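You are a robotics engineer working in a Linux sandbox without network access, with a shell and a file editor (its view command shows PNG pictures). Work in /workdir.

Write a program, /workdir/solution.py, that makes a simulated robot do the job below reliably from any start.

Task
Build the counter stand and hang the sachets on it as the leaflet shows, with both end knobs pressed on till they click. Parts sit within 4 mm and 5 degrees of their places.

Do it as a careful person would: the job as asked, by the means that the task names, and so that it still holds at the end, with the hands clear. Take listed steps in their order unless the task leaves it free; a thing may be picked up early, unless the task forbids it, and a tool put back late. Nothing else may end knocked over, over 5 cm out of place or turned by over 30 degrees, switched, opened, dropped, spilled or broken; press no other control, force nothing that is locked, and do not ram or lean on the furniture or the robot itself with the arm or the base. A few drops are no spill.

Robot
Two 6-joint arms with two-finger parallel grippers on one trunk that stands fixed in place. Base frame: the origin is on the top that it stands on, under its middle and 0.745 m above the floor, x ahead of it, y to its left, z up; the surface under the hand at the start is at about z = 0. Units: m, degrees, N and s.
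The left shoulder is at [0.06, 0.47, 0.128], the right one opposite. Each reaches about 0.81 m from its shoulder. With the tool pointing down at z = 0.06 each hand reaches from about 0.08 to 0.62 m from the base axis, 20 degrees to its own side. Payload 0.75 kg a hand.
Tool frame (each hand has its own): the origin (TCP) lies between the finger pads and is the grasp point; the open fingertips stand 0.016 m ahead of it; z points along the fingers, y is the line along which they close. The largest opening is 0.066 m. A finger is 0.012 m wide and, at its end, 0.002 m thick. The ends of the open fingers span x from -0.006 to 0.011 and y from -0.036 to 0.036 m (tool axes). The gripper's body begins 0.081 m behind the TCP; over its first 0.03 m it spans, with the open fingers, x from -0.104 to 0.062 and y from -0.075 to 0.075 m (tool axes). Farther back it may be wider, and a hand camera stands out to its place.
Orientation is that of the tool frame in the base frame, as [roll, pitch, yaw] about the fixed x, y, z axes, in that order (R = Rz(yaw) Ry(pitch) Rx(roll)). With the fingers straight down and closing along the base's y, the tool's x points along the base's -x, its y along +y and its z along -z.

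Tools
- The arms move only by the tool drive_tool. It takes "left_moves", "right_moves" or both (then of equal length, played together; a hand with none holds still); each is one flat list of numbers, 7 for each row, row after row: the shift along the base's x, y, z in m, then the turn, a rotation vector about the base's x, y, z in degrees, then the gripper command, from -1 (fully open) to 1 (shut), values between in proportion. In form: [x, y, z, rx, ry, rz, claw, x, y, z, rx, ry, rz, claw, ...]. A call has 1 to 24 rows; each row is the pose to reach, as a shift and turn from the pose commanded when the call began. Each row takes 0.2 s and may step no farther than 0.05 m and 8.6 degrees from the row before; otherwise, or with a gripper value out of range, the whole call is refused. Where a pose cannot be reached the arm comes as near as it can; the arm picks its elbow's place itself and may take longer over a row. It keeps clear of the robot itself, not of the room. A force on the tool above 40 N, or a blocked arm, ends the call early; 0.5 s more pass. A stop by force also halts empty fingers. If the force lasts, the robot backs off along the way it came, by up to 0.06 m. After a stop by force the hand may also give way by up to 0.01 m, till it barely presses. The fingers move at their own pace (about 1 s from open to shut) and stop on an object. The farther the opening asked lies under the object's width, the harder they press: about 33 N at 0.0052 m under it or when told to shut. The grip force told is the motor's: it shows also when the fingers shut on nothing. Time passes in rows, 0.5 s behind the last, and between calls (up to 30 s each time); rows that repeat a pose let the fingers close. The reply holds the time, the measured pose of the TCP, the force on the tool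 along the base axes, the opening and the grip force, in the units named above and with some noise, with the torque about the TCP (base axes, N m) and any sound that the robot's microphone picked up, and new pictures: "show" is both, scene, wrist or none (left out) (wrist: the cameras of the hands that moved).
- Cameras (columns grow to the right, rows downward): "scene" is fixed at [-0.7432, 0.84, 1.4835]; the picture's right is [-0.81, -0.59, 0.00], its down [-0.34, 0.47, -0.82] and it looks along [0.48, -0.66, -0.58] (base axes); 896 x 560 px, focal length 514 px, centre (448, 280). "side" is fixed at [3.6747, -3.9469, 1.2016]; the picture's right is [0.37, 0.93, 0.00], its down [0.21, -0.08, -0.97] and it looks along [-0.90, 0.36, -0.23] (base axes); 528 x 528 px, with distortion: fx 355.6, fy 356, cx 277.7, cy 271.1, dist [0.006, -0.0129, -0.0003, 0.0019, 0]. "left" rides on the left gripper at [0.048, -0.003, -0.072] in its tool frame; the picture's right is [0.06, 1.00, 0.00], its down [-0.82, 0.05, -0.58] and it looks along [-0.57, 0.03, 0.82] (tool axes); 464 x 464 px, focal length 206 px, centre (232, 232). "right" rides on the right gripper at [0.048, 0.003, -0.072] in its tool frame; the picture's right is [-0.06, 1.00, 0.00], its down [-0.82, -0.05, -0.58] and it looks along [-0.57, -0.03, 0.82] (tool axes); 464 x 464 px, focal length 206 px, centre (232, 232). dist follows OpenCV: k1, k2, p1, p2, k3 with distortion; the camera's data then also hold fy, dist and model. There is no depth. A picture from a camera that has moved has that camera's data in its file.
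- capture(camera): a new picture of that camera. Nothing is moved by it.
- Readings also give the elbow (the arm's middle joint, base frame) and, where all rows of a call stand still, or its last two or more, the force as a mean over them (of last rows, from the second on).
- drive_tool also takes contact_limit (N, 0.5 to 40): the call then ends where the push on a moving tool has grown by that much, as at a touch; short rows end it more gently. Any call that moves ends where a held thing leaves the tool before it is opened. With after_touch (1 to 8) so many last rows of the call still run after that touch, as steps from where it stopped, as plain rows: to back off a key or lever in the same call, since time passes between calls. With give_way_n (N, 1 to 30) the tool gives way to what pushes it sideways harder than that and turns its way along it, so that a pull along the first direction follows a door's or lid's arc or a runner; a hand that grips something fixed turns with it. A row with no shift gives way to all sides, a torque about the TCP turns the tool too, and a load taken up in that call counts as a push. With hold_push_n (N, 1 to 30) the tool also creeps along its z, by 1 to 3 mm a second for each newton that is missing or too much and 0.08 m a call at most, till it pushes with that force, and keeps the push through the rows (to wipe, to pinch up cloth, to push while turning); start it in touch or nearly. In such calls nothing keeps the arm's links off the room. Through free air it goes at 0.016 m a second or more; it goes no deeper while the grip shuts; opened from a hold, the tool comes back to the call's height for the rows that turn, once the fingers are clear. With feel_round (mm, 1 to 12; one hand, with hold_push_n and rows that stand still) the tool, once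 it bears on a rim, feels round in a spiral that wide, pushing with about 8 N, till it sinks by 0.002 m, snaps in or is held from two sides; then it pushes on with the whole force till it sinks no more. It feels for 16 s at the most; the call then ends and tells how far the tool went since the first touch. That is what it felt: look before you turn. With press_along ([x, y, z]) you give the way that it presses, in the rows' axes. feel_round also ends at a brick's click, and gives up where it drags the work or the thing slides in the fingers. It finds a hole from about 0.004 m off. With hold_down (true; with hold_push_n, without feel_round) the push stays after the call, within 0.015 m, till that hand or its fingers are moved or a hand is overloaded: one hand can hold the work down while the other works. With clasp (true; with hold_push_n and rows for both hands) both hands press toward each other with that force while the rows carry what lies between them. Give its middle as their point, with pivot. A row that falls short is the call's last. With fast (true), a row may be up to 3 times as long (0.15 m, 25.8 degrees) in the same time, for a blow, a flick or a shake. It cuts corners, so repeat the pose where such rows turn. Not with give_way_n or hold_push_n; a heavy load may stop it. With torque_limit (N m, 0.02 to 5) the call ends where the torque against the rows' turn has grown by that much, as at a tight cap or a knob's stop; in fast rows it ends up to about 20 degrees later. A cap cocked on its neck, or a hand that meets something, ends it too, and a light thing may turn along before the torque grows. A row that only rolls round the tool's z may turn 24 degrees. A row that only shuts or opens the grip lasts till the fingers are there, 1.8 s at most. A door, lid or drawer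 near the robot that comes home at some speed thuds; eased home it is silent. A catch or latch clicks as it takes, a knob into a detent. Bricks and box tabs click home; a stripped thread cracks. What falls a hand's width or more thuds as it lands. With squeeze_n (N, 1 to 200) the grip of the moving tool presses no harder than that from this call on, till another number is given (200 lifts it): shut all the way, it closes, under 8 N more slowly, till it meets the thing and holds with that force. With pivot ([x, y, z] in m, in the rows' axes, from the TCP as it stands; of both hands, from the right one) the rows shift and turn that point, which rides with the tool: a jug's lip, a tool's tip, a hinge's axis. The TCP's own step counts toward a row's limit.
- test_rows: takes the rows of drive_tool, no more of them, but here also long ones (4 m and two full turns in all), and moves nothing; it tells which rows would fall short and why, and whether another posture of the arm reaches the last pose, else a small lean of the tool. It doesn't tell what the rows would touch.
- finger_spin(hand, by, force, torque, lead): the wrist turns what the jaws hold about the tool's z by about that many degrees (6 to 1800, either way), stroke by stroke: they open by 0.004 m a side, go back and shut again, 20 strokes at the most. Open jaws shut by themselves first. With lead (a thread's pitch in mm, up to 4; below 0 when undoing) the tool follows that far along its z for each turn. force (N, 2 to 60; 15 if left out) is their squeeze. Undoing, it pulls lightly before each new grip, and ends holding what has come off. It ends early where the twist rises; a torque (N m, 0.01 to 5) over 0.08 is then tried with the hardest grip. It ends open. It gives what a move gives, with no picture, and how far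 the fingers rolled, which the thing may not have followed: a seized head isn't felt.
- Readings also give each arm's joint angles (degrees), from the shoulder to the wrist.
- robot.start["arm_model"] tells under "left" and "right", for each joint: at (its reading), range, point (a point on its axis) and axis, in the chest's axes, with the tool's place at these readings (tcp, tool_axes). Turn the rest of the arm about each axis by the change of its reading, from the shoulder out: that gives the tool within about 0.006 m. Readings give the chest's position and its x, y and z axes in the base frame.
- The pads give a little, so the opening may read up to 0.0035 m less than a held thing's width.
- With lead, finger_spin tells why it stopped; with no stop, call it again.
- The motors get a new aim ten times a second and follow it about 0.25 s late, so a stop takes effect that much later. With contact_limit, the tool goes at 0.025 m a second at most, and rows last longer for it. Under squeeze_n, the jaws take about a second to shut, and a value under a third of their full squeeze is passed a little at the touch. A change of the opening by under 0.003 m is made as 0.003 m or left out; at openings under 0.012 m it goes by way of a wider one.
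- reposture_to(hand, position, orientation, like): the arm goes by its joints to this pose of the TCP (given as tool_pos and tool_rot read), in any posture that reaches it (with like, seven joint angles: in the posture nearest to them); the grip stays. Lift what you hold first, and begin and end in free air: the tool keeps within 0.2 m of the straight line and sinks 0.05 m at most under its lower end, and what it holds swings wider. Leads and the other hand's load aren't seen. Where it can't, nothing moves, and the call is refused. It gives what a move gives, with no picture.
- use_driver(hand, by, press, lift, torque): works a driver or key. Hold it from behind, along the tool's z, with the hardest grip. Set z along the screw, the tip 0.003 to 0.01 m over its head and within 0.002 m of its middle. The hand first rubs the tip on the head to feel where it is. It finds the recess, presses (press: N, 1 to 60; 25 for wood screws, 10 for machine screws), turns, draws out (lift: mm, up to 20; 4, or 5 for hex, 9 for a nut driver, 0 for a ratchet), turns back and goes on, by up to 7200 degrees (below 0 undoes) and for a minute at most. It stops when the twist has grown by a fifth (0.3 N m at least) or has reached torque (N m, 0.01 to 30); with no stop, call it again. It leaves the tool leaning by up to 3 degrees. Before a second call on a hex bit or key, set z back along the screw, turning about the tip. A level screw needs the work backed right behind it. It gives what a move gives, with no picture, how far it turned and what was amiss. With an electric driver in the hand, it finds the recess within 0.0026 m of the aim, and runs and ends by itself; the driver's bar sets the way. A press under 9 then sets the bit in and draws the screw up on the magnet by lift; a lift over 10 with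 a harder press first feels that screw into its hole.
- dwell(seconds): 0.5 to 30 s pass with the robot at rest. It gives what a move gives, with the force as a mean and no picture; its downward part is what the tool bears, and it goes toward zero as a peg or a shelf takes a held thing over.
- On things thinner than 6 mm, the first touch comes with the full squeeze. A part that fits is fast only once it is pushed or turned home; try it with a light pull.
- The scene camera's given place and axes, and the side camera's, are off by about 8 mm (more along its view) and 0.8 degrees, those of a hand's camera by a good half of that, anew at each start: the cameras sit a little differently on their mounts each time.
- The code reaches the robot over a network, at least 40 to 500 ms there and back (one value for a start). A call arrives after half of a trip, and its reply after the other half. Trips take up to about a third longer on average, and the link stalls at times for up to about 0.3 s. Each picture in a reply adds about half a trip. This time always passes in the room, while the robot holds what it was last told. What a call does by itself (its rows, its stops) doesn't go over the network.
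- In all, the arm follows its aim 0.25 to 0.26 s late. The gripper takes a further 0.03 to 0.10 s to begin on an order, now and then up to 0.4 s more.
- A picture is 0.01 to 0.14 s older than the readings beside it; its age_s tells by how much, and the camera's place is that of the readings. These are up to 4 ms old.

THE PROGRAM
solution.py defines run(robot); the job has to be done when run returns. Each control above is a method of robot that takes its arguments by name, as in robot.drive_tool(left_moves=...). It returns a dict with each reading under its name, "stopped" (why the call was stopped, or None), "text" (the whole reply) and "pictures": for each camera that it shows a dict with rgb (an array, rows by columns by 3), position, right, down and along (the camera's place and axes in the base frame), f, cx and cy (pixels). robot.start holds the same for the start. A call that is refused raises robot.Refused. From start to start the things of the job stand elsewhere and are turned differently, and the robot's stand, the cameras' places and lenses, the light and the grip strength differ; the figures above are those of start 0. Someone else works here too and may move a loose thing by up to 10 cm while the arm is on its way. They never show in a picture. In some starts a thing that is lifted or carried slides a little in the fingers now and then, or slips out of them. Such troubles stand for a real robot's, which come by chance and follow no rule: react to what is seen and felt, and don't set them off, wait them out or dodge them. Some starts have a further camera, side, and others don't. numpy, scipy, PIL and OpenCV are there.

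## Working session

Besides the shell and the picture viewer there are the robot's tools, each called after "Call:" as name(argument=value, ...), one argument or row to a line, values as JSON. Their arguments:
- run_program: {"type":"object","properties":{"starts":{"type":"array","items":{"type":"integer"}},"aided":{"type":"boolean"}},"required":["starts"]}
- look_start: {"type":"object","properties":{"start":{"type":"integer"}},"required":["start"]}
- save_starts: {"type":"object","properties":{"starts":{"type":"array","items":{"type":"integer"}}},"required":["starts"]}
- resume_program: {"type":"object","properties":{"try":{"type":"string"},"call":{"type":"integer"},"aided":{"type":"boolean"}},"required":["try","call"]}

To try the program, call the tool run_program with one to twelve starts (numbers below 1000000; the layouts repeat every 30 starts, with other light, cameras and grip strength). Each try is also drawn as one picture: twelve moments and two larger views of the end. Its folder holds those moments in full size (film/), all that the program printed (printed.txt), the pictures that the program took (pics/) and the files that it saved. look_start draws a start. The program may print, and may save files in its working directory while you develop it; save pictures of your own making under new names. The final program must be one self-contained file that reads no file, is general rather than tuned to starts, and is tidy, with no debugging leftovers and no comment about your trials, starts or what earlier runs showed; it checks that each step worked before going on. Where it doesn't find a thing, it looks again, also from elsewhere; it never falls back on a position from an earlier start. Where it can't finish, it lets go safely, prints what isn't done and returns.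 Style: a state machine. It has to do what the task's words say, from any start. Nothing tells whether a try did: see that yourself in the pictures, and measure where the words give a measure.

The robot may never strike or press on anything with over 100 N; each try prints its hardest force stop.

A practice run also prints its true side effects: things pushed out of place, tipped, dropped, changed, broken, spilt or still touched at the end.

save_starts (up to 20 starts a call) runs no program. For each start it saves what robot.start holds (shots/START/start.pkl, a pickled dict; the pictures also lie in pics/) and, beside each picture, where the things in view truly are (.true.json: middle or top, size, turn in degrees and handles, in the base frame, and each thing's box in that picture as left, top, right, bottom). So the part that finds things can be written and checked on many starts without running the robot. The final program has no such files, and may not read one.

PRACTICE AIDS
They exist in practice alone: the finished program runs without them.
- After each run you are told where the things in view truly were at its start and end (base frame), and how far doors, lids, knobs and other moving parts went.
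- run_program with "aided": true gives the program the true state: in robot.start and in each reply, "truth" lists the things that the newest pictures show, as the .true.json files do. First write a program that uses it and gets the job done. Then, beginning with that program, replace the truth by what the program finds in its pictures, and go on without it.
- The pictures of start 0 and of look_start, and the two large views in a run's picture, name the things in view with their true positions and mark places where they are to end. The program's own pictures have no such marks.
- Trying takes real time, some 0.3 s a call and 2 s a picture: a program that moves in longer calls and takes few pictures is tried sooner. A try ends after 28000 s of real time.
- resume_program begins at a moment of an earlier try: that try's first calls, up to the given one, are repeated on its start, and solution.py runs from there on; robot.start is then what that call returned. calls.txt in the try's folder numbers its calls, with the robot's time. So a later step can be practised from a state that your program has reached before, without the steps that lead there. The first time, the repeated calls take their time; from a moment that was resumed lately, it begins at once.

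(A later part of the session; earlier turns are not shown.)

```bash
cd /workdir && cat src/65_plan.py src/40_shapes.py
```

```text
# ----------------------------------------------------------------------------
# Planning: which hand takes what by which grasp, and from where to look.
# ----------------------------------------------------------------------------
Carry = namedtuple("Carry", "cost hand thing grasp stance goal place")      # no place: to be parked at the goal
Swing = namedtuple("Swing", "cost y path later hand grasp")     # the pin at y takes the foot along the path
FOOT_PIVOT = np.array([35, 125]) * MM       # the foot turns about this point of the end that is not pulled
STAND_X = 0.27      # where the line of pins is to be, so that both arms reach all of the stand


def other_hand(hand):
    return HANDS[1 - HANDS.index(hand)]


def cheapest(plans):
    return min((plan for plan in plans if plan and plan.cost < np.inf), key=lambda plan: plan.cost, default=None)


def best_ends(room, grasps, poses, shifts):
    """For each grasp, the cost of the best of a thing's poses and that pose; the hand passes the shifts."""
    if not grasps:
        return np.zeros(0), poses[:0]
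    tools = poses[None] @ np.array([grasp.G for grasp in grasps])[:, None]
    backs = np.einsum("pij,gj->gpi", poses[:, :3, :3], np.array([grasp.back for grasp in grasps]))
    ways = np.stack([shifted(tools, 0 * backs + shift) for shift in (np.zeros(3), *shifts(backs))], 2)
    costs = room.costs(ways, grasps[0].opening)
    return costs.min(1), poses[costs.argmin(1)]


class Planner:
    def __init__(self, bench):
        self.bench, self.arms, self.failures = bench, bench.rig.arms, []

    def pick_ends(self, room, shape, T):
        return best_ends(room, grasps_of(shape, T), stances(shape, T), lambda back: (HOVER / 2 * EZ, (HOVER + 0.005) * EZ))

    def put_ends(self, room, grasps, shape, goal, ready):
        return best_ends(room, grasps, stances(shape, goal), lambda back: (ready / 2, ready, HOVER / 2 * back, HOVER * back))

    def mistrust(self, hand, thing, grasp):
        """What a grasp costs the more for having failed again and again."""
        return 2 * max(sum((c.hand, c.thing) == (hand, thing) and np.allclose(c.grasp.G, grasp.G) for c in self.failures) - 1, 0)

    def joined(self, hand, thing, grasps, picks, puts, place):
        costs = picks[0] + puts[0] + [grasp.cost + self.mistrust(hand, thing, grasp) for grasp in grasps]
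        if len(costs):
            k = costs.argmin()
            return Carry(costs[k], hand, thing, grasps[k], picks[1][k], puts[1][k], place)

    def place_ends(self, room, grasps, place):
        seat = place.seat()
        return self.put_ends(room, grasps, place.shape, seat, seat[:3, :3] @ place.ready)

    def direct(self, thing, place):
        """The best way to take a thing straight to its place."""
        if thing.shape is SACHET and not thing.upright:
            return None
        grasps, plans = grasps_of(thing.shape, thing.T), []
        for hand in HANDS:
            room = self.bench.room(hand, without=[thing])
            picks = self.pick_ends(room, thing.shape, thing.T)
            if np.isfinite(picks[0]).any():
                plans.append(self.joined(hand, thing, grasps, picks, self.place_ends(room, grasps, place), place))
        return cheapest(plans)

    def parking_poses(self, thing, tilt, keep_out, near):
        """For free spots on the bench top, the best first, the poses in which a thing can rest there."""
        bench, shape = self.bench, thing.shape
        taken = covered([other for other in bench.known() if other is not thing]) | ~bench.where | keep_out
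        clear = ndimage.distance_transform_edt(np.pad(~taken, 1))[1:-1, 1:-1] * CELL
        worth = 1 + 8 * np.minimum(clear, 0.06) - norm(SPOTS - near[:2]) - 3 * np.maximum(SPOTS[..., 0] - 0.42, 0)
        yaws = np.arange(0, 360 / shape.symmetry if shape.symmetry else 1, 45) if tilt == 0 else np.arange(0, 360, 45)
        spots = SPOTS[clear > 0.026]
        for i in peaks(worth[clear > 0.026], spots, 40, 0.035):
            poses = [flat_pose(*spots[i], 0, yaw * DEG) @ resting(shape, tilt) for yaw in yaws]
            yield [T for T in poses if on_map(clear, apply(T, shape.cloud[::4])).min() > 0.014]

    def parking(self, thing, place=None, keep_out=False):
        """The best way to stand a thing where it can be taken again; failing that, to lay it where it can be stood up."""
        shape = thing.shape
        rooms = {hand: self.bench.room(hand, without=[thing]) for hand in HANDS}
        holder = next((arm for arm in self.arms.values() if arm.held is thing), None)
        if holder:
            grasps, picks = [holder.grasp._replace(G=inv(holder.grip))], {holder.hand: (np.zeros(1), thing.T[None])}
        else:
            grasps = grasps_of(shape, thing.T)
            picks = {hand: self.pick_ends(rooms[hand], shape, thing.T) for hand in HANDS}
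        picks = {hand: ends for hand, ends in picks.items() if np.isfinite(ends[0]).any()}
        near = place.seat()[:3, 3] - 0.15 * EX if place else thing.middle
        for tilt in RESTS[shape] if grasps and grasps[0].lying else [0]:
            later = grasps_of(shape, resting(shape, tilt))
            if tilt:
                onward = dict.fromkeys(HANDS, np.array([0 if grasp.G[2, 2] < -0.6 else np.inf for grasp in later]))
            else:
                onward = {hand: np.array([grasp.cost for grasp in later])
                          + (self.place_ends(rooms[hand], later, place)[0] if place else 0) for hand in HANDS}
            takers, plans = [hand for hand in HANDS if np.isfinite(onward[hand]).any()], []
            for rank, goals in enumerate(self.parking_poses(thing, tilt, keep_out, near) if picks and takers else []):
                for goal in goals:
                    first = cheapest(self.joined(hand, thing, grasps, picks[hand],
                                                 self.put_ends(rooms[hand], grasps, shape, goal, HOVER * EZ), None) for hand in picks)
                    if first:
                        then = min((self.pick_ends(rooms[hand], shape, goal)[0] + onward[hand]).min() for hand in takers)
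                        plans.append(first._replace(cost=first.cost + then + 0.1 * rank))
                if cheapest(plans) and 0.1 * rank + 1.5 > cheapest(plans).cost:
                    break
            if cheapest(plans):
                return cheapest(plans)
        return None

    def next_carry(self, places, vacant):
        """The next carry toward filling the vacant places of one step, the farthest reach first."""
        loose = [thing for thing in self.bench.loose(places) if not thing.lost]

        def candidates(place):
            twin = [p for p in places if p is not place and p.thing is None and (p.shape, p.colour) == (place.shape, place.colour)]
            things = [thing for thing in loose if place.takes(thing)]
            here, there = [apply(places[0].thing.T, (0, p.y, 0))[1] for p in (place, (twin or [place])[0])]
            return sorted(things, key=lambda thing: (thing.middle[1] - here) ** 2 - 1.01 * bool(twin) * (thing.middle[1] - there) ** 2)

        def reach(place):
            return min([norm(place.seat()[:3, 3] - SHOULDER["left" if thing.middle[1] > 0 else "right"])
                        for thing in candidates(place)[:1]], default=0)

        for place in sorted(vacant, key=reach, reverse=True):
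            for thing in candidates(place):
                carry = self.direct(thing, place)
                if not carry or carry.cost > 4:
                    relay = self.parking(thing, place)
                    carry = cheapest([carry, relay and relay._replace(cost=relay.cost + 2 + 3 * thing.parked)])
                if carry:
                    return carry
        for thing in candidates(vacant[0]):
            carry = self.clearing(thing.cloud(), [other for other in loose if other is not thing], covered([thing], 0.08))
            if carry:
                return carry
        raise Trouble("no way was found to do %s" % vacant[0])

    def clearing(self, points, things, keep_out):
        """A carry that takes the nearest of the things away from the points."""
        tree = cKDTree(points)
        for distance, _, thing in sorted((tree.query(thing.cloud()[::5])[0].min(), k, thing) for k, thing in enumerate(things)):
            carry = distance < 0.08 and self.parking(thing, keep_out=keep_out)
            if carry:
                return carry
        return None

    def walks(self, foot, count=12000):
        """Ways to walk the foot to its place, swinging one pin after the other: the best for each way to begin."""
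        bench, rng, yaw = self.bench, np.random.default_rng(0), yaw_of(foot.T[:3, 0])
        turn = wrap(math.pi - yaw)
        stops = rng.uniform(min(0, turn) - 0.5, max(0, turn) + 0.5, (count, 5))
        stops[np.arange(5) >= rng.integers(0, 5, (count, 1))] = turn
        swings = np.diff(stops, prepend=0)
        sides = np.repeat(rng.choice((-1, 1), (count, 1)) * (-1) ** np.arange(5), 6, 1)
        ahead = np.exp(1j * (yaw + np.cumsum(np.repeat(swings / 6, 6, 1), 1)))
        origins = complex(*foot.T[:2, 3]) - np.cumsum(
            (FOOT_PIVOT[0] - 1j * sides * FOOT_PIVOT[1]) * np.diff(ahead, prepend=np.exp(1j * yaw)), 1)

        def nearest(taken, points):
            free = (ndimage.distance_transform_edt(~taken) - ndimage.distance_transform_edt(taken)) * CELL
            return on_map(free, np.stack([points.real, points.imag, 0 * points.real], -1))

        walls = (covered([thing for thing in bench.things if thing.shape is TRAY]) | ~bench.where
                 | covered([thing for thing in bench.present() if thing.upright and thing is not foot], 0.008))
        tall = covered([thing for thing in bench.present() if thing.cloud()[:, 2].max() > 0.05]) | ROBOT_FEET
        pins = origins + 1j * sides * PIN_Y * ahead
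        reach = np.min([np.abs(pins - complex(*shoulder[:2])) for shoulder in SHOULDER.values()], 0)
        rim = np.min([nearest(walls, origins + complex(x, y) * ahead) for x, y, _ in
                      box(FOOT.corners[:, 0].min() + np.array([0, 0.12]), np.linspace(-0.13, 0.13, 7), [0])], 0)
        strains = (40 * np.maximum(0.012 - rim, 0) + 6 * np.maximum(0.06 - nearest(tall, pins), 0)
                   + 12 * np.maximum(reach - 0.6, 0)) * np.repeat(swings != 0, 6, 1)
        costs = (np.sum(np.abs(swings) + 0.7 * (swings != 0), 1) + strains.sum(1)
                 + 1200 * (origins[:, -1].real - STAND_X) ** 2 + 8 * np.abs(origins[:, -1].imag) + 9 * (np.abs(swings[:, 0]) < 6 * DEG))
        walks = []
        for side, way in itertools.product((-1, 1), (-1, 1)):
            k = np.argmin(costs + 99 * ((sides[:, 0] != side) | (swings[:, 0] * way < 0)))
            angles = np.linspace(0, swings[k, 0], int(abs(swings[k, 0]) / (5 * DEG)) + 2)
            pivot = apply(foot.T, (FOOT_PIVOT[0], -sides[k, 0] * FOOT_PIVOT[1], 0))
            path = np.array([turned(flat_pose(*foot.T[:2, 3], 0, yaw), axis_rot(2, a), pivot) for a in angles])
            later = [flat_pose(p.real, p.imag, 0, np.angle(h)) for p, h in zip(origins[k], ahead[k])]
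            walks.append(Swing(costs[k], sides[k, 0] * PIN_Y, path, later, None, None))
        return sorted(walks, key=lambda walk: walk.cost)

    def swing(self, foot, walk):
        """The hand and the grasp on the pin, its pads square to the pull, for as much of a walk's first swing as can be."""
        grasps = [grasp._replace(G=shifted(grasp.G, walk.y * EY)) for grasp in STANDING_GRASPS[FOOT]]
        tools = walk.path[None] @ np.array([grasp.G for grasp in grasps])[:, None]
        left = np.linspace(1, 0, len(walk.path))
        plans = []
        for hand, arm in self.arms.items():
            room = self.bench.room(hand, without=[foot])
            low, high = (room.costs(shifted(tools, rise * EZ)[:, :, None], grasps[0].opening, 0.025, 7 * MM) for rise in (0, HOVER))
            low[:, 1:][~(np.abs(np.diff(arm.model.rough_joints(tools), axis=1)).max(-1) < 30 * DEG)] = np.inf
            costs = np.maximum(np.maximum.accumulate(low, 1), np.maximum(high, high[:, :1]))
            costs = 0.3 * (costs + [[grasp.cost + 4 * grasp.G[1, 1] ** 2] for grasp in grasps]) + (left > 0) + 2 * left
            costs[:, :min(3, len(left) - 1)] = np.inf
            k, end = np.unravel_index(costs.argmin(), costs.shape)
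            plans.append(walk._replace(cost=walk.cost + costs[k, end], path=walk.path[:end + 1], hand=hand, grasp=grasps[k]))
        return cheapest(plans)

    def vantage(self, hand, target, points, room, screens=(), unlike=(), distance=0.17, pitch=30 * DEG):
        """Joints, the best first, from which the hand's camera faces the target and sees the points.

        It should look from another side than along the `unlike` directions."""
        arm, mount = self.arms[hand], self.arms[hand].model.mount()
        far, down, around, roll = (a.ravel() for a in np.meshgrid(
            distance * np.array([0.85, 1.05, 1.3, 1.6]), np.radians([12, 25, 38, 52, 68]),
            np.arange(24) * 15 * DEG, np.arange(8) * 45 * DEG))
        axes = axis_rot(2, around) @ axis_rot(1, math.pi / 2 + down) @ axis_rot(2, roll)
        sights, R = axes[..., 2], axes @ axis_rot(1, 14 * DEG)
        eyes = target - far[:, None] * sights
        tools = pose(eyes - R @ mount[:3, 3], R)
        q = arm.model.rough_joints(tools)
        cost = (strain(q) + 3 * np.log(far / distance) ** 2 + 4 * (far - distance) + 2 * (down - pitch) ** 2
                + 0.12 * np.nan_to_num(np.abs(q - arm.q)).sum(1))
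        for sight in unlike:
            cost = cost + 2 * (sights @ sight) ** 4
        order = [k for k in np.argsort(cost)[:600] if cost[k] < np.inf]
        gaps = room.gaps(q[order], arm.opening) if order else []
        plans = []
        for k, clearance in [(k, clearance) for k, clearance in zip(order, gaps) if clearance > 0.018][:150]:
            ahead = apply(inv(tools[k] @ mount), points)
            unseen = ((np.abs(ahead[:, :2]).max(1) > ahead[:, 2]) | pierced(eyes[k], points, list(screens), 0.9)
                      | pierced(eyes[k], points, finger_planes(tools[k], arm.opening)))
            plans.append((cost[k] + 3.5 * unseen.mean() + 30 * max(0.035 - clearance, 0), k))
        goals = []
        for _, k in sorted(plans):
            if len(goals) < 6 and all(np.abs(q[k] - goal)[:3].max() > 6 * DEG for goal in goals):
                goals.append(q[k])
        return goals
# ----------------------------------------------------------------------------
# Shapes.  Each is a few convex pieces (given in mm): z up, x to the front,
# the origin under the middle of the thing or of its line of pins.
# ----------------------------------------------------------------------------
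PIN_Y = 115 * MM
FOOT_TOP, FOOT_PIN_TOP = 14 * MM, 32 * MM
POST_SHOULDER, POST_TOP = 106 * MM, 136 * MM
RAIL_TOP, HEADER_BAR_TOP = 10 * MM, 8 * MM
PEG_YS, PEG_Z, PEG_RADIUS = np.array([-93, -31, 31, 93]) * MM, 5 * MM, 2.25 * MM
PEG_KNEE, PEG_TIP = np.array([50, 0, 5]) * MM, np.array([61, 0, 11]) * MM
SACHET_TOP, SACHET_HOLE_Z, HOLE_RADIUS = 90 * MM, 78 * MM, 5.5 * MM
KNOB_TOP = 23 * MM
TRAY_TOP = 8 * MM


def box(xs, ys, zs):
    return np.array(list(itertools.product(xs, ys, zs)), float)


def slab(extent, bevel):
    """A box with its edges taken off."""
    return np.vstack([box(*[(low + bevel * (i != k), high - bevel * (i != k)) for i, (low, high) in enumerate(extent)])
                      for k in range(3)])


def lathe(*rings, y=0, sides=20):
    """Corners of a turned piece; a ring is (z, radius) or (z, x radius, y radius)."""
    a = (np.arange(sides) + 0.5) * 2 * math.pi / sides
    grow = 2 / (1 + math.cos(math.pi / sides))
    return np.vstack([np.column_stack([grow * ring[1] * np.cos(a), y + grow * ring[-1] * np.sin(a),
                                       np.full(sides, ring[0])]) for ring in rings])


def rod(a, b, radius):
    a, b = np.asarray(a, float), np.asarray(b, float)
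    return a + lathe((0, radius), (norm(b - a), radius), sides=8) @ frame(b - a, EY).T


def hull_planes(corners):
    """Planes (n, d) of a convex piece: n . p + d <= 0 inside."""
    return np.unique(ConvexHull(corners).equations.round(6), axis=0)


def thinned(points, cell):
    return points[np.unique(np.round(points / cell), axis=0, return_index=True)[1]]


Edges = namedtuple("Edges", "point along face other_face out painted bold")     # bold ones show against the own paint


class Shape:
    """Outline samples for fitting, planes for hiding and a point cloud for keeping clear."""
    SPACING = 3 * MM

    def __init__(self, kind, mass, painted, bare=(), holes=(), creases=(), crest=(), symmetry=1):
        self.kind, self.mass, self.symmetry = kind, mass, symmetry
        self.pieces = [np.asarray(piece) * MM for piece in [*painted, *bare]]
        self.planes = [hull_planes(piece) for piece in self.pieces]
        self.painted_planes = self.planes[:len(painted)]
        self.corners = np.vstack(self.pieces)
        self.middle = (self.corners.min(0) + self.corners.max(0)) / 2
        self.radius = norm(self.corners - self.middle).max()
        samples = [self.piece_edges(i, i < len(painted)) for i in range(len(self.pieces))]
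        samples += [self.rim(np.array(centre) * MM, normal) for centre, normal in holes]
        for corners, edge in ((creases, self.crease), (crest, self.crest)):
            samples += [edge(np.array(a) * MM, np.array(b) * MM) for a, b in zip(corners, corners[1:] + corners[:1])]
        self.edges = Edges(*(np.concatenate(column) for column in zip(*samples)))
        self.cloud = thinned(np.vstack([self.corners] + [self.skin(piece) for piece in self.pieces]), 3.5 * MM)
        skins = [(thinned(self.skin(piece), 3.5 * MM), piece.mean(0)) for piece in self.pieces[:len(painted)]]
        core = np.vstack([skin - np.clip(0.4 * (skin - middle), -8 * MM, 8 * MM) for skin, middle in skins])
        self.core = core[np.random.default_rng(0).choice(len(core), 40 if self.radius < 0.1 else 240)]

    def depth(self, points):
        """About how far points lie outside each piece (below 0: inside)."""
        return np.array([(points @ p[:, :3].T + p[:, 3]).max(-1) for p in self.planes])

    def piece_edges(self, index, painted):
        hull, rows = ConvexHull(self.pieces[index]), []
        for face, (corners, neighbours) in enumerate(zip(hull.simplices, hull.neighbors)):
            for skip, other in enumerate(neighbours):
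                n1, n2 = hull.equations[[face, other], :3]
                if other > face and n1 @ n2 < 0.9995:
                    a, b = hull.points[np.delete(corners, skip)]
                    count = max(1, round(norm(b - a) / self.SPACING))
                    rows += [(a + (b - a) * (i + 0.5) / count, unit(b - a), n1, n2, unit(n1 + n2), painted, False)
                             for i in range(count)]
        edges = Edges(*map(np.array, zip(*rows)))
        free = self.depth(edges.point + 0.4 * MM * edges.out).min(0) > 0.1 * MM
        return [column[free] for column in edges]

    @staticmethod
    def rim(centre, normal, count=14):
        a = np.arange(count) * 2 * math.pi / count
        radial = np.column_stack([np.cos(a), np.sin(a), 0 * a]) @ frame(normal, EY).T
        face = np.tile(normal, (count, 1))
        return [centre + HOLE_RADIUS * radial, np.cross(face, radial), face, 0 * face, -radial, *np.ones((2, count), bool)]

    def crease(self, a, b):
        """Where a top meets a side that can be seen; the top lies to the left of the way from a to b."""
        points = np.linspace(a, b, round(norm(b - a) / self.SPACING))
        side = np.tile(np.cross(unit(b - a), EZ), (len(points), 1))
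        return [points, np.cross(EZ, side), side, 0 * side, side - EZ, *np.ones((2, len(points)), bool)]

    def crest(self, a, b):
        """An edge of a narrow top, which stands out from the sides when these are seen at a grazing angle."""
        points = np.linspace(a, b, max(round(norm(b - a) / self.SPACING), 3) + 2)[1:-1]
        side = np.tile(np.cross(unit(b - a), EZ), (len(points), 1))
        return [points, np.cross(EZ, side), 0 * side + EZ, unit(side - 0.2 * EZ), side, *np.ones((2, len(points)), bool)]

    @staticmethod
    def skin(piece):
        points = []
        for a, b, c in piece[ConvexHull(piece).simplices]:
            a, b, c = sorted((a, b, c), key=lambda p: -norm(a + b + c - 3 * p))
            u, v = np.meshgrid(np.linspace(0, 1, int(max(norm(b - a), norm(c - a)) / (2.5 * MM)) + 2),
                               np.linspace(0, 1, int(norm(c - b) / (2.5 * MM)) + 2))
            points.append(a + u.reshape(-1, 1) * (b - a + v.reshape(-1, 1) * (c - b)))
        return np.vstack(points)


def pin(low, high, y=0):
    return lathe((low, 4.4), (high - 2, 4.4), (high, 3.4), y=y, sides=12)


ROUND = 0       # symmetry of a thing that looks the same however it is turned about its z
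FOOT = Shape("foot", 0.0, [slab(((-25, 95), (-130, 130), (4, 14)), 1.6)], [pin(14, 32, y) for y in (-115, 115)],
             creases=((-24.3, -129.3, 13.3), (94.3, -129.3, 13.3), (94.3, 129.3, 13.3), (-24.3, 129.3, 13.3)))
POST = Shape("post", 0.05, [lathe((0, 14.7), (3, 14.7)), lathe((3, 8.7), (102, 8.7)), lathe((102, 14.7), (105.6, 14.7))],
             [pin(105.6, 136)], symmetry=ROUND)
RAIL = Shape("rail", 0.08, [box((-15, 15), (-130, 130), (0, 10))],
             [rod(a + (0, y, 0), b + (0, y, 0), 2.25) for y in PEG_YS / MM
              for a, b in ((np.array([15, 0, 5]), PEG_KNEE / MM), (PEG_KNEE / MM, PEG_TIP / MM))],
             [((0, y, z), up * EZ) for y in (-115, 115) for z, up in ((10, 1), (0, -1))])
HEADER = Shape("header", 0.06, [box((-11.2, 11.2), (-130, 130), (0, 8)), box((-1.5, 1.5), (-94.5, 94.5), (8, 62))],
               holes=[((0, y, z), up * EZ) for y in (-115, 115) for z, up in ((8, 1), (0, -1))], symmetry=2)
SACHET = Shape("sachet", 0.03, [np.vstack([lathe((0, 8.8, 23.7), (25, 8.6, 23.7), (45, 6.4, 23.7)), box((-1.5, 1.5), (-24, 24), [58])]),
                                box((-1.5, 1.5), (-24, 24), (58, 90))],
               holes=[((0, 0, 78), side * EX) for side in (1, -1)],
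               crest=((-1.5, -24, 90), (1.5, -24, 90), (1.5, 24, 90), (-1.5, 24, 90)), symmetry=2)
TRAY = Shape("tray", 0.0, [box((-135, 135), (-145, 145), (0, 8))], symmetry=2)
KNOB = Shape("knob", 0.02, [lathe((0, 10), (13, 10), (17, 9.1), (20, 7.1), (22, 4.4), (23, 1), sides=16)], symmetry=ROUND)


class Thing:
    """A part of the job and where it is believed to be."""

    def __init__(self, shape, colour, T):
        self.shape, self.colour, self.T = shape, colour, T
        self.lost, self.searches, self.parked = False, 0, 0

    def __str__(self):
        return "%s %s" % (self.colour, self.shape.kind)

    @property
    def middle(self):
        return apply(self.T, self.shape.middle)

    @property
    def upright(self):
        return self.T[2, 2] > math.cos(25 * DEG)

    def parts(self, T):
        return [(self, T)]

    def planes(self):
        return moved_planes(self.shape.planes, self.T)

    def cloud(self):
        return apply(self.T, self.shape.cloud)


class Group:
    """Things that are fitted as one; its pose moves them all from where they are."""
    Extent = namedtuple("Extent", "middle radius")

    def __init__(self, things, middle):
        self.things, self.shape = things, self.Extent(middle, 0.15)

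    def parts(self, T):
        return [(thing, T @ thing.T) for thing in self.things]


def moved_planes(pieces, T):
    back = inv(T)
    return [planes @ back for planes in pieces]


def pierced(eye, points, pieces, reach=1.0):
    """Which rays from the eye meet a convex piece within `reach` times the way to their points."""
    if not pieces or not len(points):
        return np.zeros(len(points), bool)
    planes, first = np.vstack(pieces), np.cumsum([0] + [len(p) for p in pieces[:-1]])
    slope = (points - eye) @ planes[:, :3].T
    t = -(planes[:, :3] @ eye + planes[:, 3]) / np.where(slope == 0, 1e-12, slope)
    enter = np.maximum.reduceat(np.where(slope < 0, t, 0), first, axis=1)
    leave = np.minimum.reduceat(np.where(slope >= 0, t, reach), first, axis=1)
    return (enter < leave).any(1)


# The hand, in its tool frame.  A finger's sections are (z, half width, thickness).
FINGER_X, FINGER_TIP = 3 * MM, 16 * MM
FINGER = ((15, 5, 1.5), (0, 8, 5.5), (-20, 15, 14), (-50, 30, 26), (-60, 33, 26), (-77, 22, 26))
HAND_BOXES = (((-22, 22), (-75, 75), (-102, -77)), ((-42, 18), (-24, 24), (-140, -102)),
              ((-120, -42), (-26, 26), (-140, -99)), ((22, 62), (-13, 13), (-97, -76)),
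              ((-38, 38), (-38, 38), (-225, -140)))
FINGER_PLANES = [hull_planes(np.vstack([box((FINGER_X / MM - w, FINGER_X / MM + w), (0, side * t), [z]) for z, w, t in FINGER]) * MM)
                 for side in (1, -1)]
HAND_PLANES = [hull_planes(box(*extent) * MM) for extent in HAND_BOXES]


def finger_planes(tool, width, margin=2 * MM):
    return [moved_planes([planes - (0, 0, 0, margin)], tool @ pose((0, side * width / 2, 0)))[0]
            for planes, side in zip(FINGER_PLANES, (1, -1))]


def hand_planes(tool, width):
    return finger_planes(tool, width, 4 * MM) + moved_planes([p - (0, 0, 0, 4 * MM) for p in HAND_PLANES], tool)
```

```bash
cd /workdir && cat src/70_bench.py src/30_motion.py
```

```text
# ----------------------------------------------------------------------------
# The bench: what is known about the things on it, and the looks that tell it.
# ----------------------------------------------------------------------------
SURVEY = (      # the left hand's x, y, z, yaw, lean and roll; the right hand mirrors them
    (0.19, 0.14, 0.28, -70, 10, -90), (0.37, 0.19, 0.29, 80, 5, 0), (0.37, 0.14, 0.3, 80, -15, 0),
    (0.19, 0.27, 0.29, 30, 30, 0), (0.25, 0.34, 0.29, 60, 35, 0), (0.29, 0.49, 0.27, -10, 45, -70),
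    (0.23, 0.19, 0.27, -80, 35, 0), (0.37, 0.24, 0.27, -110, -15, 0), (0.26, 0.55, 0.28, -110, -15, 0),
    (0.35, 0.55, 0.3, -30, 0, 70), (0.36, 0.49, 0.29, -90, 30, 20), (0.27, 0.55, 0.3, -60, 30, 0))
FOUND = 0.27        # the least score of a thing that is found anew
SEEN = 0.25         # the least score of a thing that is seen again where it was expected


def survey_joints(hand, x, y, z, yaw, lean, roll):
    side = np.sign(SHOULDER[hand][1])
    return ik(hand, pose((x, side * y, z), hand_axes(side * yaw * DEG, lean * DEG, side * roll * DEG)))


def fixtures(where, points):
    """A cloud over the robot's own columns and over whatever stands around the worktop."""
    around = ~where & ~ROBOT_FEET
    depth = ndimage.distance_transform_edt(around) * CELL
    height = np.minimum(0.05 + depth, 0.1)
    tall = points[on_map(around & (depth > 0.02), points) & (points[:, 2] > 0.05) & (points[:, 2] < 0.4)
                  & (norm(points[:, :2] - (0.5, 0)) < 0.6) & (np.abs(points[:, 0] - 0.55) < 0.2)]
    if len(tall) >= 8:
        terms, keep = np.column_stack([tall[:, :2], np.ones(len(tall))]), slice(None)
        for _ in range(5):
            slope = np.linalg.lstsq(terms[keep], tall[keep, 2], rcond=None)[0]
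            miss = np.abs(terms @ slope - tall[:, 2])
            keep = miss < 2.5 * np.median(miss) + MM
        board = cKDTree(tall[keep, :2]).query(SPOTS)[0] < 0.16
        height = np.where(board, np.clip(SPOTS @ slope[:2] + slope[2] + 0.015, 0.015, 0.3), height)
    shown = around & (depth < 0.2) & (np.indices(depth.shape).sum(0) % 2 == 0)
    clouds = [np.column_stack([SPOTS[shown], height[shown]])]
    clouds += [np.column_stack([SPOTS[shown & (depth < 0.01)], share * height[shown & (depth < 0.01)]]) for share in (0.4, 0.7)]
    clouds += [Shape.skin(rod(*column)) for column in ROBOT_COLUMNS]
    return thinned(np.vstack(clouds), 8 * MM)


def grip_freedom(thing, tool, loose):
    """How a held thing may sit otherwise than believed: mostly it slides and turns between the pads."""
    x, y, z = tool[:3, :3].T
    lever, firm = thing.middle - tool[:3, 3], 0.3 + 0.3 * loose
    shifts = [np.r_[way, 0, 0, 0] for way in (2 * MM * loose * x, 1.5 * MM * firm * y, 2 * MM * loose * z)]
    turns = [np.r_[np.cross(way, lever), way] for way in (1.5 * DEG * firm * x, 2.5 * DEG * loose * y, 1.5 * DEG * firm * z)]
    return np.column_stack(shifts + turns)


def seat_freedom(shape, loose):
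    """How a part may sit on the stand otherwise than believed."""
    turn = {FOOT: 0, RAIL: 0.3, HEADER: 0.3, SACHET: 6}.get(shape, 0)
    return freedom(MM, 0.4 * MM, (3 if shape is SACHET else 0.4) * DEG, turn * DEG) * max(loose, 0.6)


class Bench:
    def __init__(self, rig):
        self.rig, self.things = rig, []
        self.views = []     # of the bench since a thing was last moved
        self.gains = dict.fromkeys(HANDS, np.ones(3, np.float32))
        self.where = ~ROBOT_FEET
        self.fixtures = fixtures(self.where, np.zeros((0, 3)))

    def loose(self, places):
        placed = [place.thing for place in places]
        return [thing for thing in solids(self.things) if thing not in placed]

    def present(self):
        return [thing for thing in solids(self.things) if not thing.lost]

    def room(self, hand, without=(), extra=(), floor=0.0):
        held = [arm.held for arm in self.rig.arms.values()]
        clouds = [thing.cloud() for thing in self.present() if thing not in [*without, *held]]
        return Room(self.rig.arms[hand], [self.fixtures, *clouds, *extra], np.maximum(ground_map(self.things), floor))

    def view(self, hand, picture):
        arm, other = self.rig.arms[hand], self.rig.arms[other_hand(hand)]
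        view = View(arm.model, picture, arm.width)
        view.screens = hand_planes(other.tool, other.width)
        balance(view, self.gains[hand])
        return view

    def look(self, hand):
        view = self.view(hand, self.rig.call("capture", camera=hand)["pictures"][hand])
        self.rig.arms[hand].q = view.q
        return view

    def survey(self):
        """Looks over the bench with both hands, calibrates the arms on the pictures and finds the kit."""
        rig, views, mounts = self.rig, [], {hand: [] for hand in HANDS}
        rig.follow(paced({hand: [arm.q, survey_joints(hand, 0.28, 0.22, 0.29, 0, 0, 0)] for hand, arm in rig.arms.items()}, FAST))
        for hand in HANDS:
            rig.synchronise(hand)
        for stop in SURVEY:
            reply = rig.follow(paced({hand: [arm.q, survey_joints(hand, *stop)] for hand, arm in rig.arms.items()}, FAST), show="wrist")
            for hand in HANDS:
                mounts[hand].append(inv(read_tool(reply, hand)) @ read_camera(reply["pictures"][hand]))
                views.append(self.view(hand, reply["pictures"][hand]))
        for hand, arm in rig.arms.items():
            M = np.array(mounts[hand])
            arm.model.nominal_mount = pose(M[:, :3, 3].mean(0), Rotation.from_matrix(M[:, :3, :3]).mean().as_matrix())
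        self.study(views)

    def study(self, views):
        for view in views:
            view.place()
        bundle = Bundle({hand: arm.model for hand, arm in self.rig.arms.items()}, views)
        for scale in (30, 10, 4, 2, 1, 0.7, 0.7):
            bundle.step(scale)
        for view in views:
            view.gain = np.ones(3, np.float32)
        for hand in HANDS:
            self.gains[hand] = WOOD / np.median(np.vstack([wood_samples(view, 1) for view in views if view.hand == hand]), 0)
        for view in views:
            balance(view, self.gains[view.hand])
        self.things = [Thing(shape, colour, np.eye(4)) for shape, colour, count in KIT for _ in range(count)]
        for thing in self.things:
            thing.lost, thing.searches = True, 1
        self.find(views, [thing for thing in self.things if thing.shape in (TRAY, FOOT, RAIL)], ~ROBOT_FEET)
        refine(bundle, self.known(), 3)
        self.where = worktop(Votes(views), self.known())
        self.find(views, [thing for thing in self.things if thing.lost], self.where)
        refine(bundle, self.known(), 3)
        self.things = [thing for thing in self.things if not (thing.lost and thing.shape is TRAY)]
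        self.fixtures, self.views = fixtures(self.where, bundle.sure_points()), views

    def known(self):
        return [thing for thing in self.things if not thing.lost]

    def find(self, views, wanted, where):
        """Looks for lost things in the views."""
        votes = None
        for (shape, colour), group in itertools.groupby(wanted, lambda thing: (thing.shape, thing.colour)):
            group = list(group)
            if votes is None or shape is POST:
                votes = Votes(views, self.known())
            for thing, (score, found) in zip(group, detect(votes, shape, colour, len(group), self.known(), where)):
                LOG("find", thing, score, found.middle / MM, angle(found.T[:3, 2], EZ) / DEG)  #dev
                if score > (0.1 if shape is TRAY else FOUND):
                    thing.T, thing.lost, thing.searches = found.T, False, 0

    def review(self, views, loose):
        """Checks in new views that the loose things are where they were, and looks for those that are not."""
        self.views, doubted = self.views[len(views) - 40:] + views, []
        for thing in loose:
            chosen = [] if thing.lost else best_views(thing, views)
            if len(chosen) > 2 and not self.sight(thing, chosen, loose_freedom(thing.shape, 0.6, 0.5)):
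                doubted.append(thing)
        for thing in doubted:
            thing.lost = True
        self.find(self.views, [thing for thing in self.things if thing.lost], self.where)
        for thing in doubted:
            thing.lost = False

    def sight(self, thing, views, free, search=True, least=SEEN):
        """Fits a thing where it is expected; tells whether it is there."""
        result = fit(thing, thing.T, views, free, self.present(), search)
        match = paint_match(thing, result.T, views, self.present())
        LOG("sight", thing, result.score, result.count, match, (apply(result.T, thing.shape.middle) - thing.middle) / MM, angle(result.T[:3, 2], EZ) / DEG)  #dev
        seen = result.score > least and result.count >= (8 if thing.shape is KNOB else 12) and match > 0.15
        if seen:
            thing.T = result.T
        return seen

    def align(self, views, stand, apart, target, reach):
        """Sets right, by all views at once: the stand, its parts `apart`, each arm's bias and the first hand's grip.

        Tells which of these were seen.  All twists are about the target."""
        arms = [self.rig.arms[view.hand] for view in views]
        held, tool = arms[0].held, views[0].tool
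        sigmas = {"stand": freedom(2 * MM * reach, 0, 0, 0.5 * DEG * reach)}
        sigmas.update({arm: freedom(1.5 * MM, 1.5 * MM, 0.4 * DEG, 0.4 * DEG) for arm in arms})
        sigmas.update({thing: recentred(thing.T[:3, 3], target) @ seat_freedom(thing.shape, reach) for thing in apart})
        if held:
            held.T = tool @ arms[0].grip
            sigmas[held] = recentred(held.middle, target) @ grip_freedom(held, tool, reach)
        F = {key: np.hstack([sigma * (other is key) for other, sigma in sigmas.items()]) for key in sigmas}
        base = Group([thing for thing in stand if thing not in apart], target)
        bodies = [("stand", base, np.eye(4), view, arm.bias, F[arm] + F["stand"]) for view, arm in zip(views, arms)]
        bodies += [(thing, thing, thing.T, view, arm.bias, F[arm] + F["stand"] + F[thing]) for thing in apart for view, arm in zip(views, arms)]
        bodies += [(held, held, held.T, view, arm.bias @ inv(arms[0].bias), F[arm] - F[arms[0]] + F[held])
                   for view, arm in zip(views[::-1], arms[::-1]) if held]
        sightings, seen = [], set()
        x, spread = fused(sightings, 6 * len(sigmas))
        for key, body, T, view, bias, slopes in bodies:
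            middle = apply(T, body.shape.middle)
            slopes = recentred(target, middle) @ slopes
            U, S, _ = np.linalg.svd(slopes @ spread @ slopes.T + freedom(0.7 * MM, 0.7 * MM, 0.2 * DEG, 0.2 * DEG) ** 2)
            guess = nudged(T, slopes @ x, middle) if key != "stand" and reach > 0.5 else bias @ T
            free = U * np.sqrt(S) * min(1, 0.2 + reach)
            result = fit(body, guess, [view], free, self.present(), search=reach > 0.5)
            odd = norm(np.linalg.solve(free, twist_of(result.T @ inv(guess), middle)))
            LOG("  saw", view.hand[0], key, result.score, result.count, twist_of(result.T @ inv(T), target)[:3] / MM, odd)  #dev
            if result.score > SEEN + 0.03 * max(odd - 3, 0) and result.count >= 8:
                seen.add(key)
                sightings.append((slopes, twist_of(result.T @ inv(T), middle), result.rows * min(2, math.sqrt(60 / result.count))))
                x, spread = fused(sightings, 6 * len(sigmas))
        for view, arm in zip(views, arms):
            arm.bias = nudged(np.eye(4), F[arm] @ x, target)
            view.carry(inv(arm.bias))
        for thing in dict.fromkeys(stand + apart):
            thing.T = nudged(thing.T, (F["stand"] + F.get(thing, 0)) @ x, target)
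        if held:
            arms[0].grip = inv(tool) @ spun_like(held.shape, nudged(held.T, F[held] @ x, target), held.T)
            held.T = views[0].tool @ arms[0].grip
        LOG("  aligned", *[v for key in F for v in (getattr(key, "hand", key), (F[key] @ x)[:3] / MM)])  #dev
        return seen

    def measure_grip(self, arm):
        """Looks how the thing sits in a hand; a sachet that is seen edge on shows little of that."""
        thing, view = arm.held, self.look(arm.hand)
        tool, clear = view.tool, thing.shape is not SACHET or arm.grasp.lying
        thing.T = tool @ arm.grip
        self.sight(thing, [view], grip_freedom(thing, tool, 1.0 if clear else 0.3), search=clear)
        arm.grip = inv(tool) @ spun_like(thing.shape, thing.T, tool @ arm.grip)
        thing.T = tool @ arm.grip
        SHOT(self, [view], thing.middle)  #dev
# ----------------------------------------------------------------------------
# Motion.  Paths are rows of read joints.  The joints sag and stick, so the
# commands lead the path by what gravity and friction will take away.
# ----------------------------------------------------------------------------
class Trouble(Exception):
    """A step did not come off; the state machine looks again and goes on from what it sees."""


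ROW_SHIFT, ROW_TURN, ROWS_PER_CALL = 0.05, 8.6 * DEG, 24
WIDEST = 0.066
FAST, STEADY, SLOW, CREEP = 0.04, 0.02, 0.008, 0.003      # metres a row


def divided(path, step=1.5 * DEG):
    """The same joint path with points no farther apart than `step`."""
    path = np.asarray(path, float)
    parts = [np.linspace(a, b, int(np.abs(b - a).max() / step) + 2)[1:] for a, b in zip(path, path[1:])]
    return np.vstack([path[:1]] + parts)


def strides(hand, path):
    """The tool's shift and turn from each point of a joint path to the next."""
    T = fk(hand, np.asarray(path))
    cos = (np.sum(T[1:, :3, :3] * T[:-1, :3, :3], (1, 2)) - 1) / 2
    return norm(np.diff(T[:, :3, 3], axis=0)), np.arccos(np.clip(cos, -1, 1))


def paced(paths, speed):
    """Joint paths cut into equally many rows that start and end gently."""
    paths = {hand: divided(path) for hand, path in paths.items()}
    effort = {}
    for hand, path in paths.items():
        shift, turn = strides(hand, path)
        turn = np.maximum(turn, 0.7 * np.abs(np.diff(path, axis=0)).max(1))
        effort[hand] = np.r_[0, np.cumsum(np.maximum(shift / speed, turn / min(7 * DEG, 6 * speed)) + 1e-9)]
    rows = np.arange(math.ceil(max(e[-1] for e in effort.values()) + (1.2 if speed > SLOW else 0))) + 0.5
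    share = np.cumsum(np.minimum(np.minimum(rows, rows[::-1]) + 0.3, 1.8 if speed > SLOW else 0.5))
    return {hand: np.column_stack([np.interp(share / share[-1] * effort[hand][-1], effort[hand], joint)
                                   for joint in path.T]) for hand, path in paths.items()}


class Arm:
    """One arm: its model, its latest readings, what it was last told and what it holds."""
    SAG = np.array([0.18, 0.18, 0.155, 0.9, 0.7, 3.0]) * DEG       # per N m
    FRICTION = np.array([0.19, 0.23, 0.14, 0.24, 0.22, 0.24]) * DEG
    FRICTION_PER_LOAD = np.array([0, 0.084, 0.097, 0, 0, 0]) * DEG

    def __init__(self, hand, start):
        self.hand = hand
        self.model = ArmModel(hand, inv(read_tool(start, hand)) @ read_camera(start["pictures"][hand]))
        self.read(start)
        self.opening = self.width
        self.held = self.grasp = self.grip = None       # the thing in the fingers, how, and its pose in the tool frame
        self.bias = np.eye(4)                   # takes poses on the stand to this arm's own reckoning
        self.trim = np.zeros((3, 6))            # learnt leads for joints that go back, rest and go forth
        self.way = np.zeros(6, int)
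        self.command, self.adrift = self.lead(self.q, self.way), True

    def read(self, reply):
        self.q = ik(self.hand, read_tool(reply, self.hand))
        self.width = reply[self.hand + "_width"]

    @property
    def tool(self):
        return self.model.tool(self.q)

    def lead(self, q, way):
        """The command under which joints that move the given ways (-1, 0, 1) come to rest at q."""
        torque = gravity_torque(self.hand, q, self.held.shape.mass if self.held else 0.0)
        friction = self.FRICTION + self.FRICTION_PER_LOAD * np.abs(torque)
        return q - self.SAG * torque + way * friction + self.trim[way + 1, np.arange(6)]

    def commands(self, rows):
        """Commands for the rows of a path, and for coming to rest at its end."""
        reached, commands, self.way = self.q, [], np.zeros(6, int)
        for q in rows:
            moves = np.abs(q - reached) > 0.04 * DEG
            self.way, reached = np.where(moves, np.sign(q - reached), self.way).astype(int), np.where(moves, q, reached)
            commands.append(self.lead(q, self.way))
        return np.array(commands + commands[-1:] * 2 + [self.lead(rows[-1], 0 * self.way)])

    def learn(self, goal):
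        """Trims the leads by what a move through free air has missed its goal."""
        miss = goal - self.q
        self.adrift |= np.abs(miss).max() > 1.5 * DEG
        lesson = 0.8 * np.clip(miss, -0.6 * DEG, 0.6 * DEG) - 0.6 * np.clip(miss, -0.2 * DEG, 0.2 * DEG)
        for side in (-1, 1):
            self.trim[side + 1] += lesson * np.abs(self.way) * (0.7 + 0.3 * side * self.way)
        self.trim = np.clip(self.trim, -0.6 * DEG, 0.6 * DEG)
        self.trim[1] = (self.trim[0] + self.trim[2]) / 2

    def line(self, *poses):
        """Joint path along straight lines through true tool poses."""
        steps = [poses[0]]
        for a, b in zip(poses, poses[1:]):
            distance, turn = gap(a, b)
            steps += [blend(a, b, s) for s in np.linspace(0, 1, int(max(distance / 0.01, turn / (3 * DEG))) + 2)[1:]]
        path = self.model.joints(np.array(steps))
        if not np.all((path > JOINT_LOW - 3 * DEG) & (path < JOINT_HIGH + 3 * DEG)):
            raise Trouble("a move of the %s hand is out of reach" % self.hand)
        return path


class Rig:
    """The robot's controls, with both arms' state kept up to date."""

    def __init__(self, robot):
        self.robot = robot
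        self.arms = {hand: Arm(hand, robot.start) for hand in HANDS}
        self.clicks, self.bumps = 0, []     # how many were heard; where moves were stopped

    def call(self, name, **arguments):
        try:
            reply = getattr(self.robot, name)(**arguments)
        except self.robot.Refused as refusal:
            raise Trouble("%s was refused: %s" % (name, refusal))
        for hand, arm in self.arms.items():
            if hand + "_tool_pos" in reply:
                arm.read(reply)
        self.clicks += any("snap" in line or "click" in line for line in reply["text"].splitlines() if line.startswith("heard"))
        return reply

    def play(self, commands, show="none", **options):
        """Sends equally long joint commands as rows, in as many calls as they need."""
        commands = {hand: np.vstack([self.arms[hand].command, c]) for hand, c in commands.items()}
        pieces = np.max([np.maximum(shift / ROW_SHIFT, turn / ROW_TURN) for shift, turn in
                         (strides(hand, c) for hand, c in commands.items())], 0) // 0.97 + 1
        at = np.concatenate([i + np.arange(1, n + 1) / n for i, n in enumerate(pieces)])
        calls = np.array_split(at, math.ceil(len(at) / ROWS_PER_CALL))
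        for part in calls:
            moves = {}
            for hand, c in commands.items():
                arm = self.arms[hand]
                rows = np.column_stack([np.interp(part, np.arange(len(c)), joint) for joint in c.T])
                begin, poses = fk(hand, arm.command), fk(hand, rows)
                turns = rotvec(poses[:, :3, :3] @ begin[:3, :3].T) / DEG
                claw = np.full(len(rows), np.clip(1 - 2 * arm.opening / WIDEST, -1, 1))
                moves[hand + "_moves"] = np.column_stack([poses[:, :3, 3] - begin[:3, 3], turns, claw]).ravel().tolist()
                arm.command = rows[-1]
            reply = self.call("drive_tool", **moves, **options, show=show if part is calls[-1] else "none")
            if reply["stopped"]:
                for hand in commands:
                    arm = self.arms[hand]
                    arm.command, arm.adrift = arm.q, True
                    self.bumps += [] if arm.held else [arm.tool[:3, 3]]
                raise Trouble("the move was stopped: %s" % reply["stopped"])
        return reply

    def follow(self, rows, free=True, **options):
        """Runs paced rows; `free` says that nothing is meant to be touched on the way."""
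        reply = self.play({hand: self.arms[hand].commands(r) for hand, r in rows.items()}, **options)
        if free:
            for hand, r in rows.items():
                self.arms[hand].learn(r[-1])
        return reply

    def move(self, hand, *poses, speed=SLOW, free=True):
        """Moves in straight lines through true tool poses."""
        arm = self.arms[hand]
        return self.follow(paced({hand: arm.line(arm.tool, *poses)}, speed), free)

    def settle(self, hand, goal, point, tolerance):
        """Nudges the hand until a point that rides with it (tool frame) is where the goal has it."""
        for _ in range(3):
            if norm(apply(self.arms[hand].tool, point) - apply(goal, point)).max() > tolerance:
                self.move(hand, goal)

    def set_fingers(self, hand, opening, squeeze=200):
        """Opens or shuts the fingers with the arm at rest."""
        self.arms[hand].opening = opening
        return self.play({hand: [self.arms[hand].command] * 3}, squeeze_n=squeeze)

    def push(self, hand, rest, force):
        """Presses with a force (N, base axes) from the joints `rest`, then lets off."""
        arm = self.arms[hand]
        torque = push_torque(hand, rest, force)
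        way = np.where(np.abs(torque) > 0.3, np.sign(torque), 0).astype(int)
        rows = [arm.lead(rest, way) + share * arm.SAG * torque for share in (0.3, 0.6, 0.8, 1, 1, 1, 1)]
        return self.play({hand: rows + [arm.lead(rest, 0 * way)]})

    def drag(self, hand, tools, pull, lift):
        """Runs slowly through true tool poses against a load that takes `pull` along the way and `lift` upward."""
        arm = self.arms[hand]
        rows = paced({hand: arm.model.joints(tools)}, 4 * MM)[hand]
        forces = pull * unit(np.gradient(arm.model.tool(rows)[:, :3, 3], axis=0)) + lift * EZ
        commands = arm.commands(rows)
        commands[:len(rows)] += [arm.SAG * push_torque(hand, q, force) for q, force in zip(rows, forces)]
        return self.play({hand: np.vstack([np.linspace(arm.command, commands[0], 4)[1:-1], commands])})

    def synchronise(self, hand):
        """Commands the present pose outright, so that what the arm was last told is known."""
        arm = self.arms[hand]
        arm.trim[:] = 0
        command = arm.lead(arm.q, 0 * arm.way)
        T = fk(hand, command)
        self.call("reposture_to", hand=hand, position=T[:3, 3].tolist(),
                  orientation=Rotation.from_matrix(T[:3, :3]).as_euler("xyz", degrees=True).tolist())
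        arm.command, arm.adrift = command, False
```

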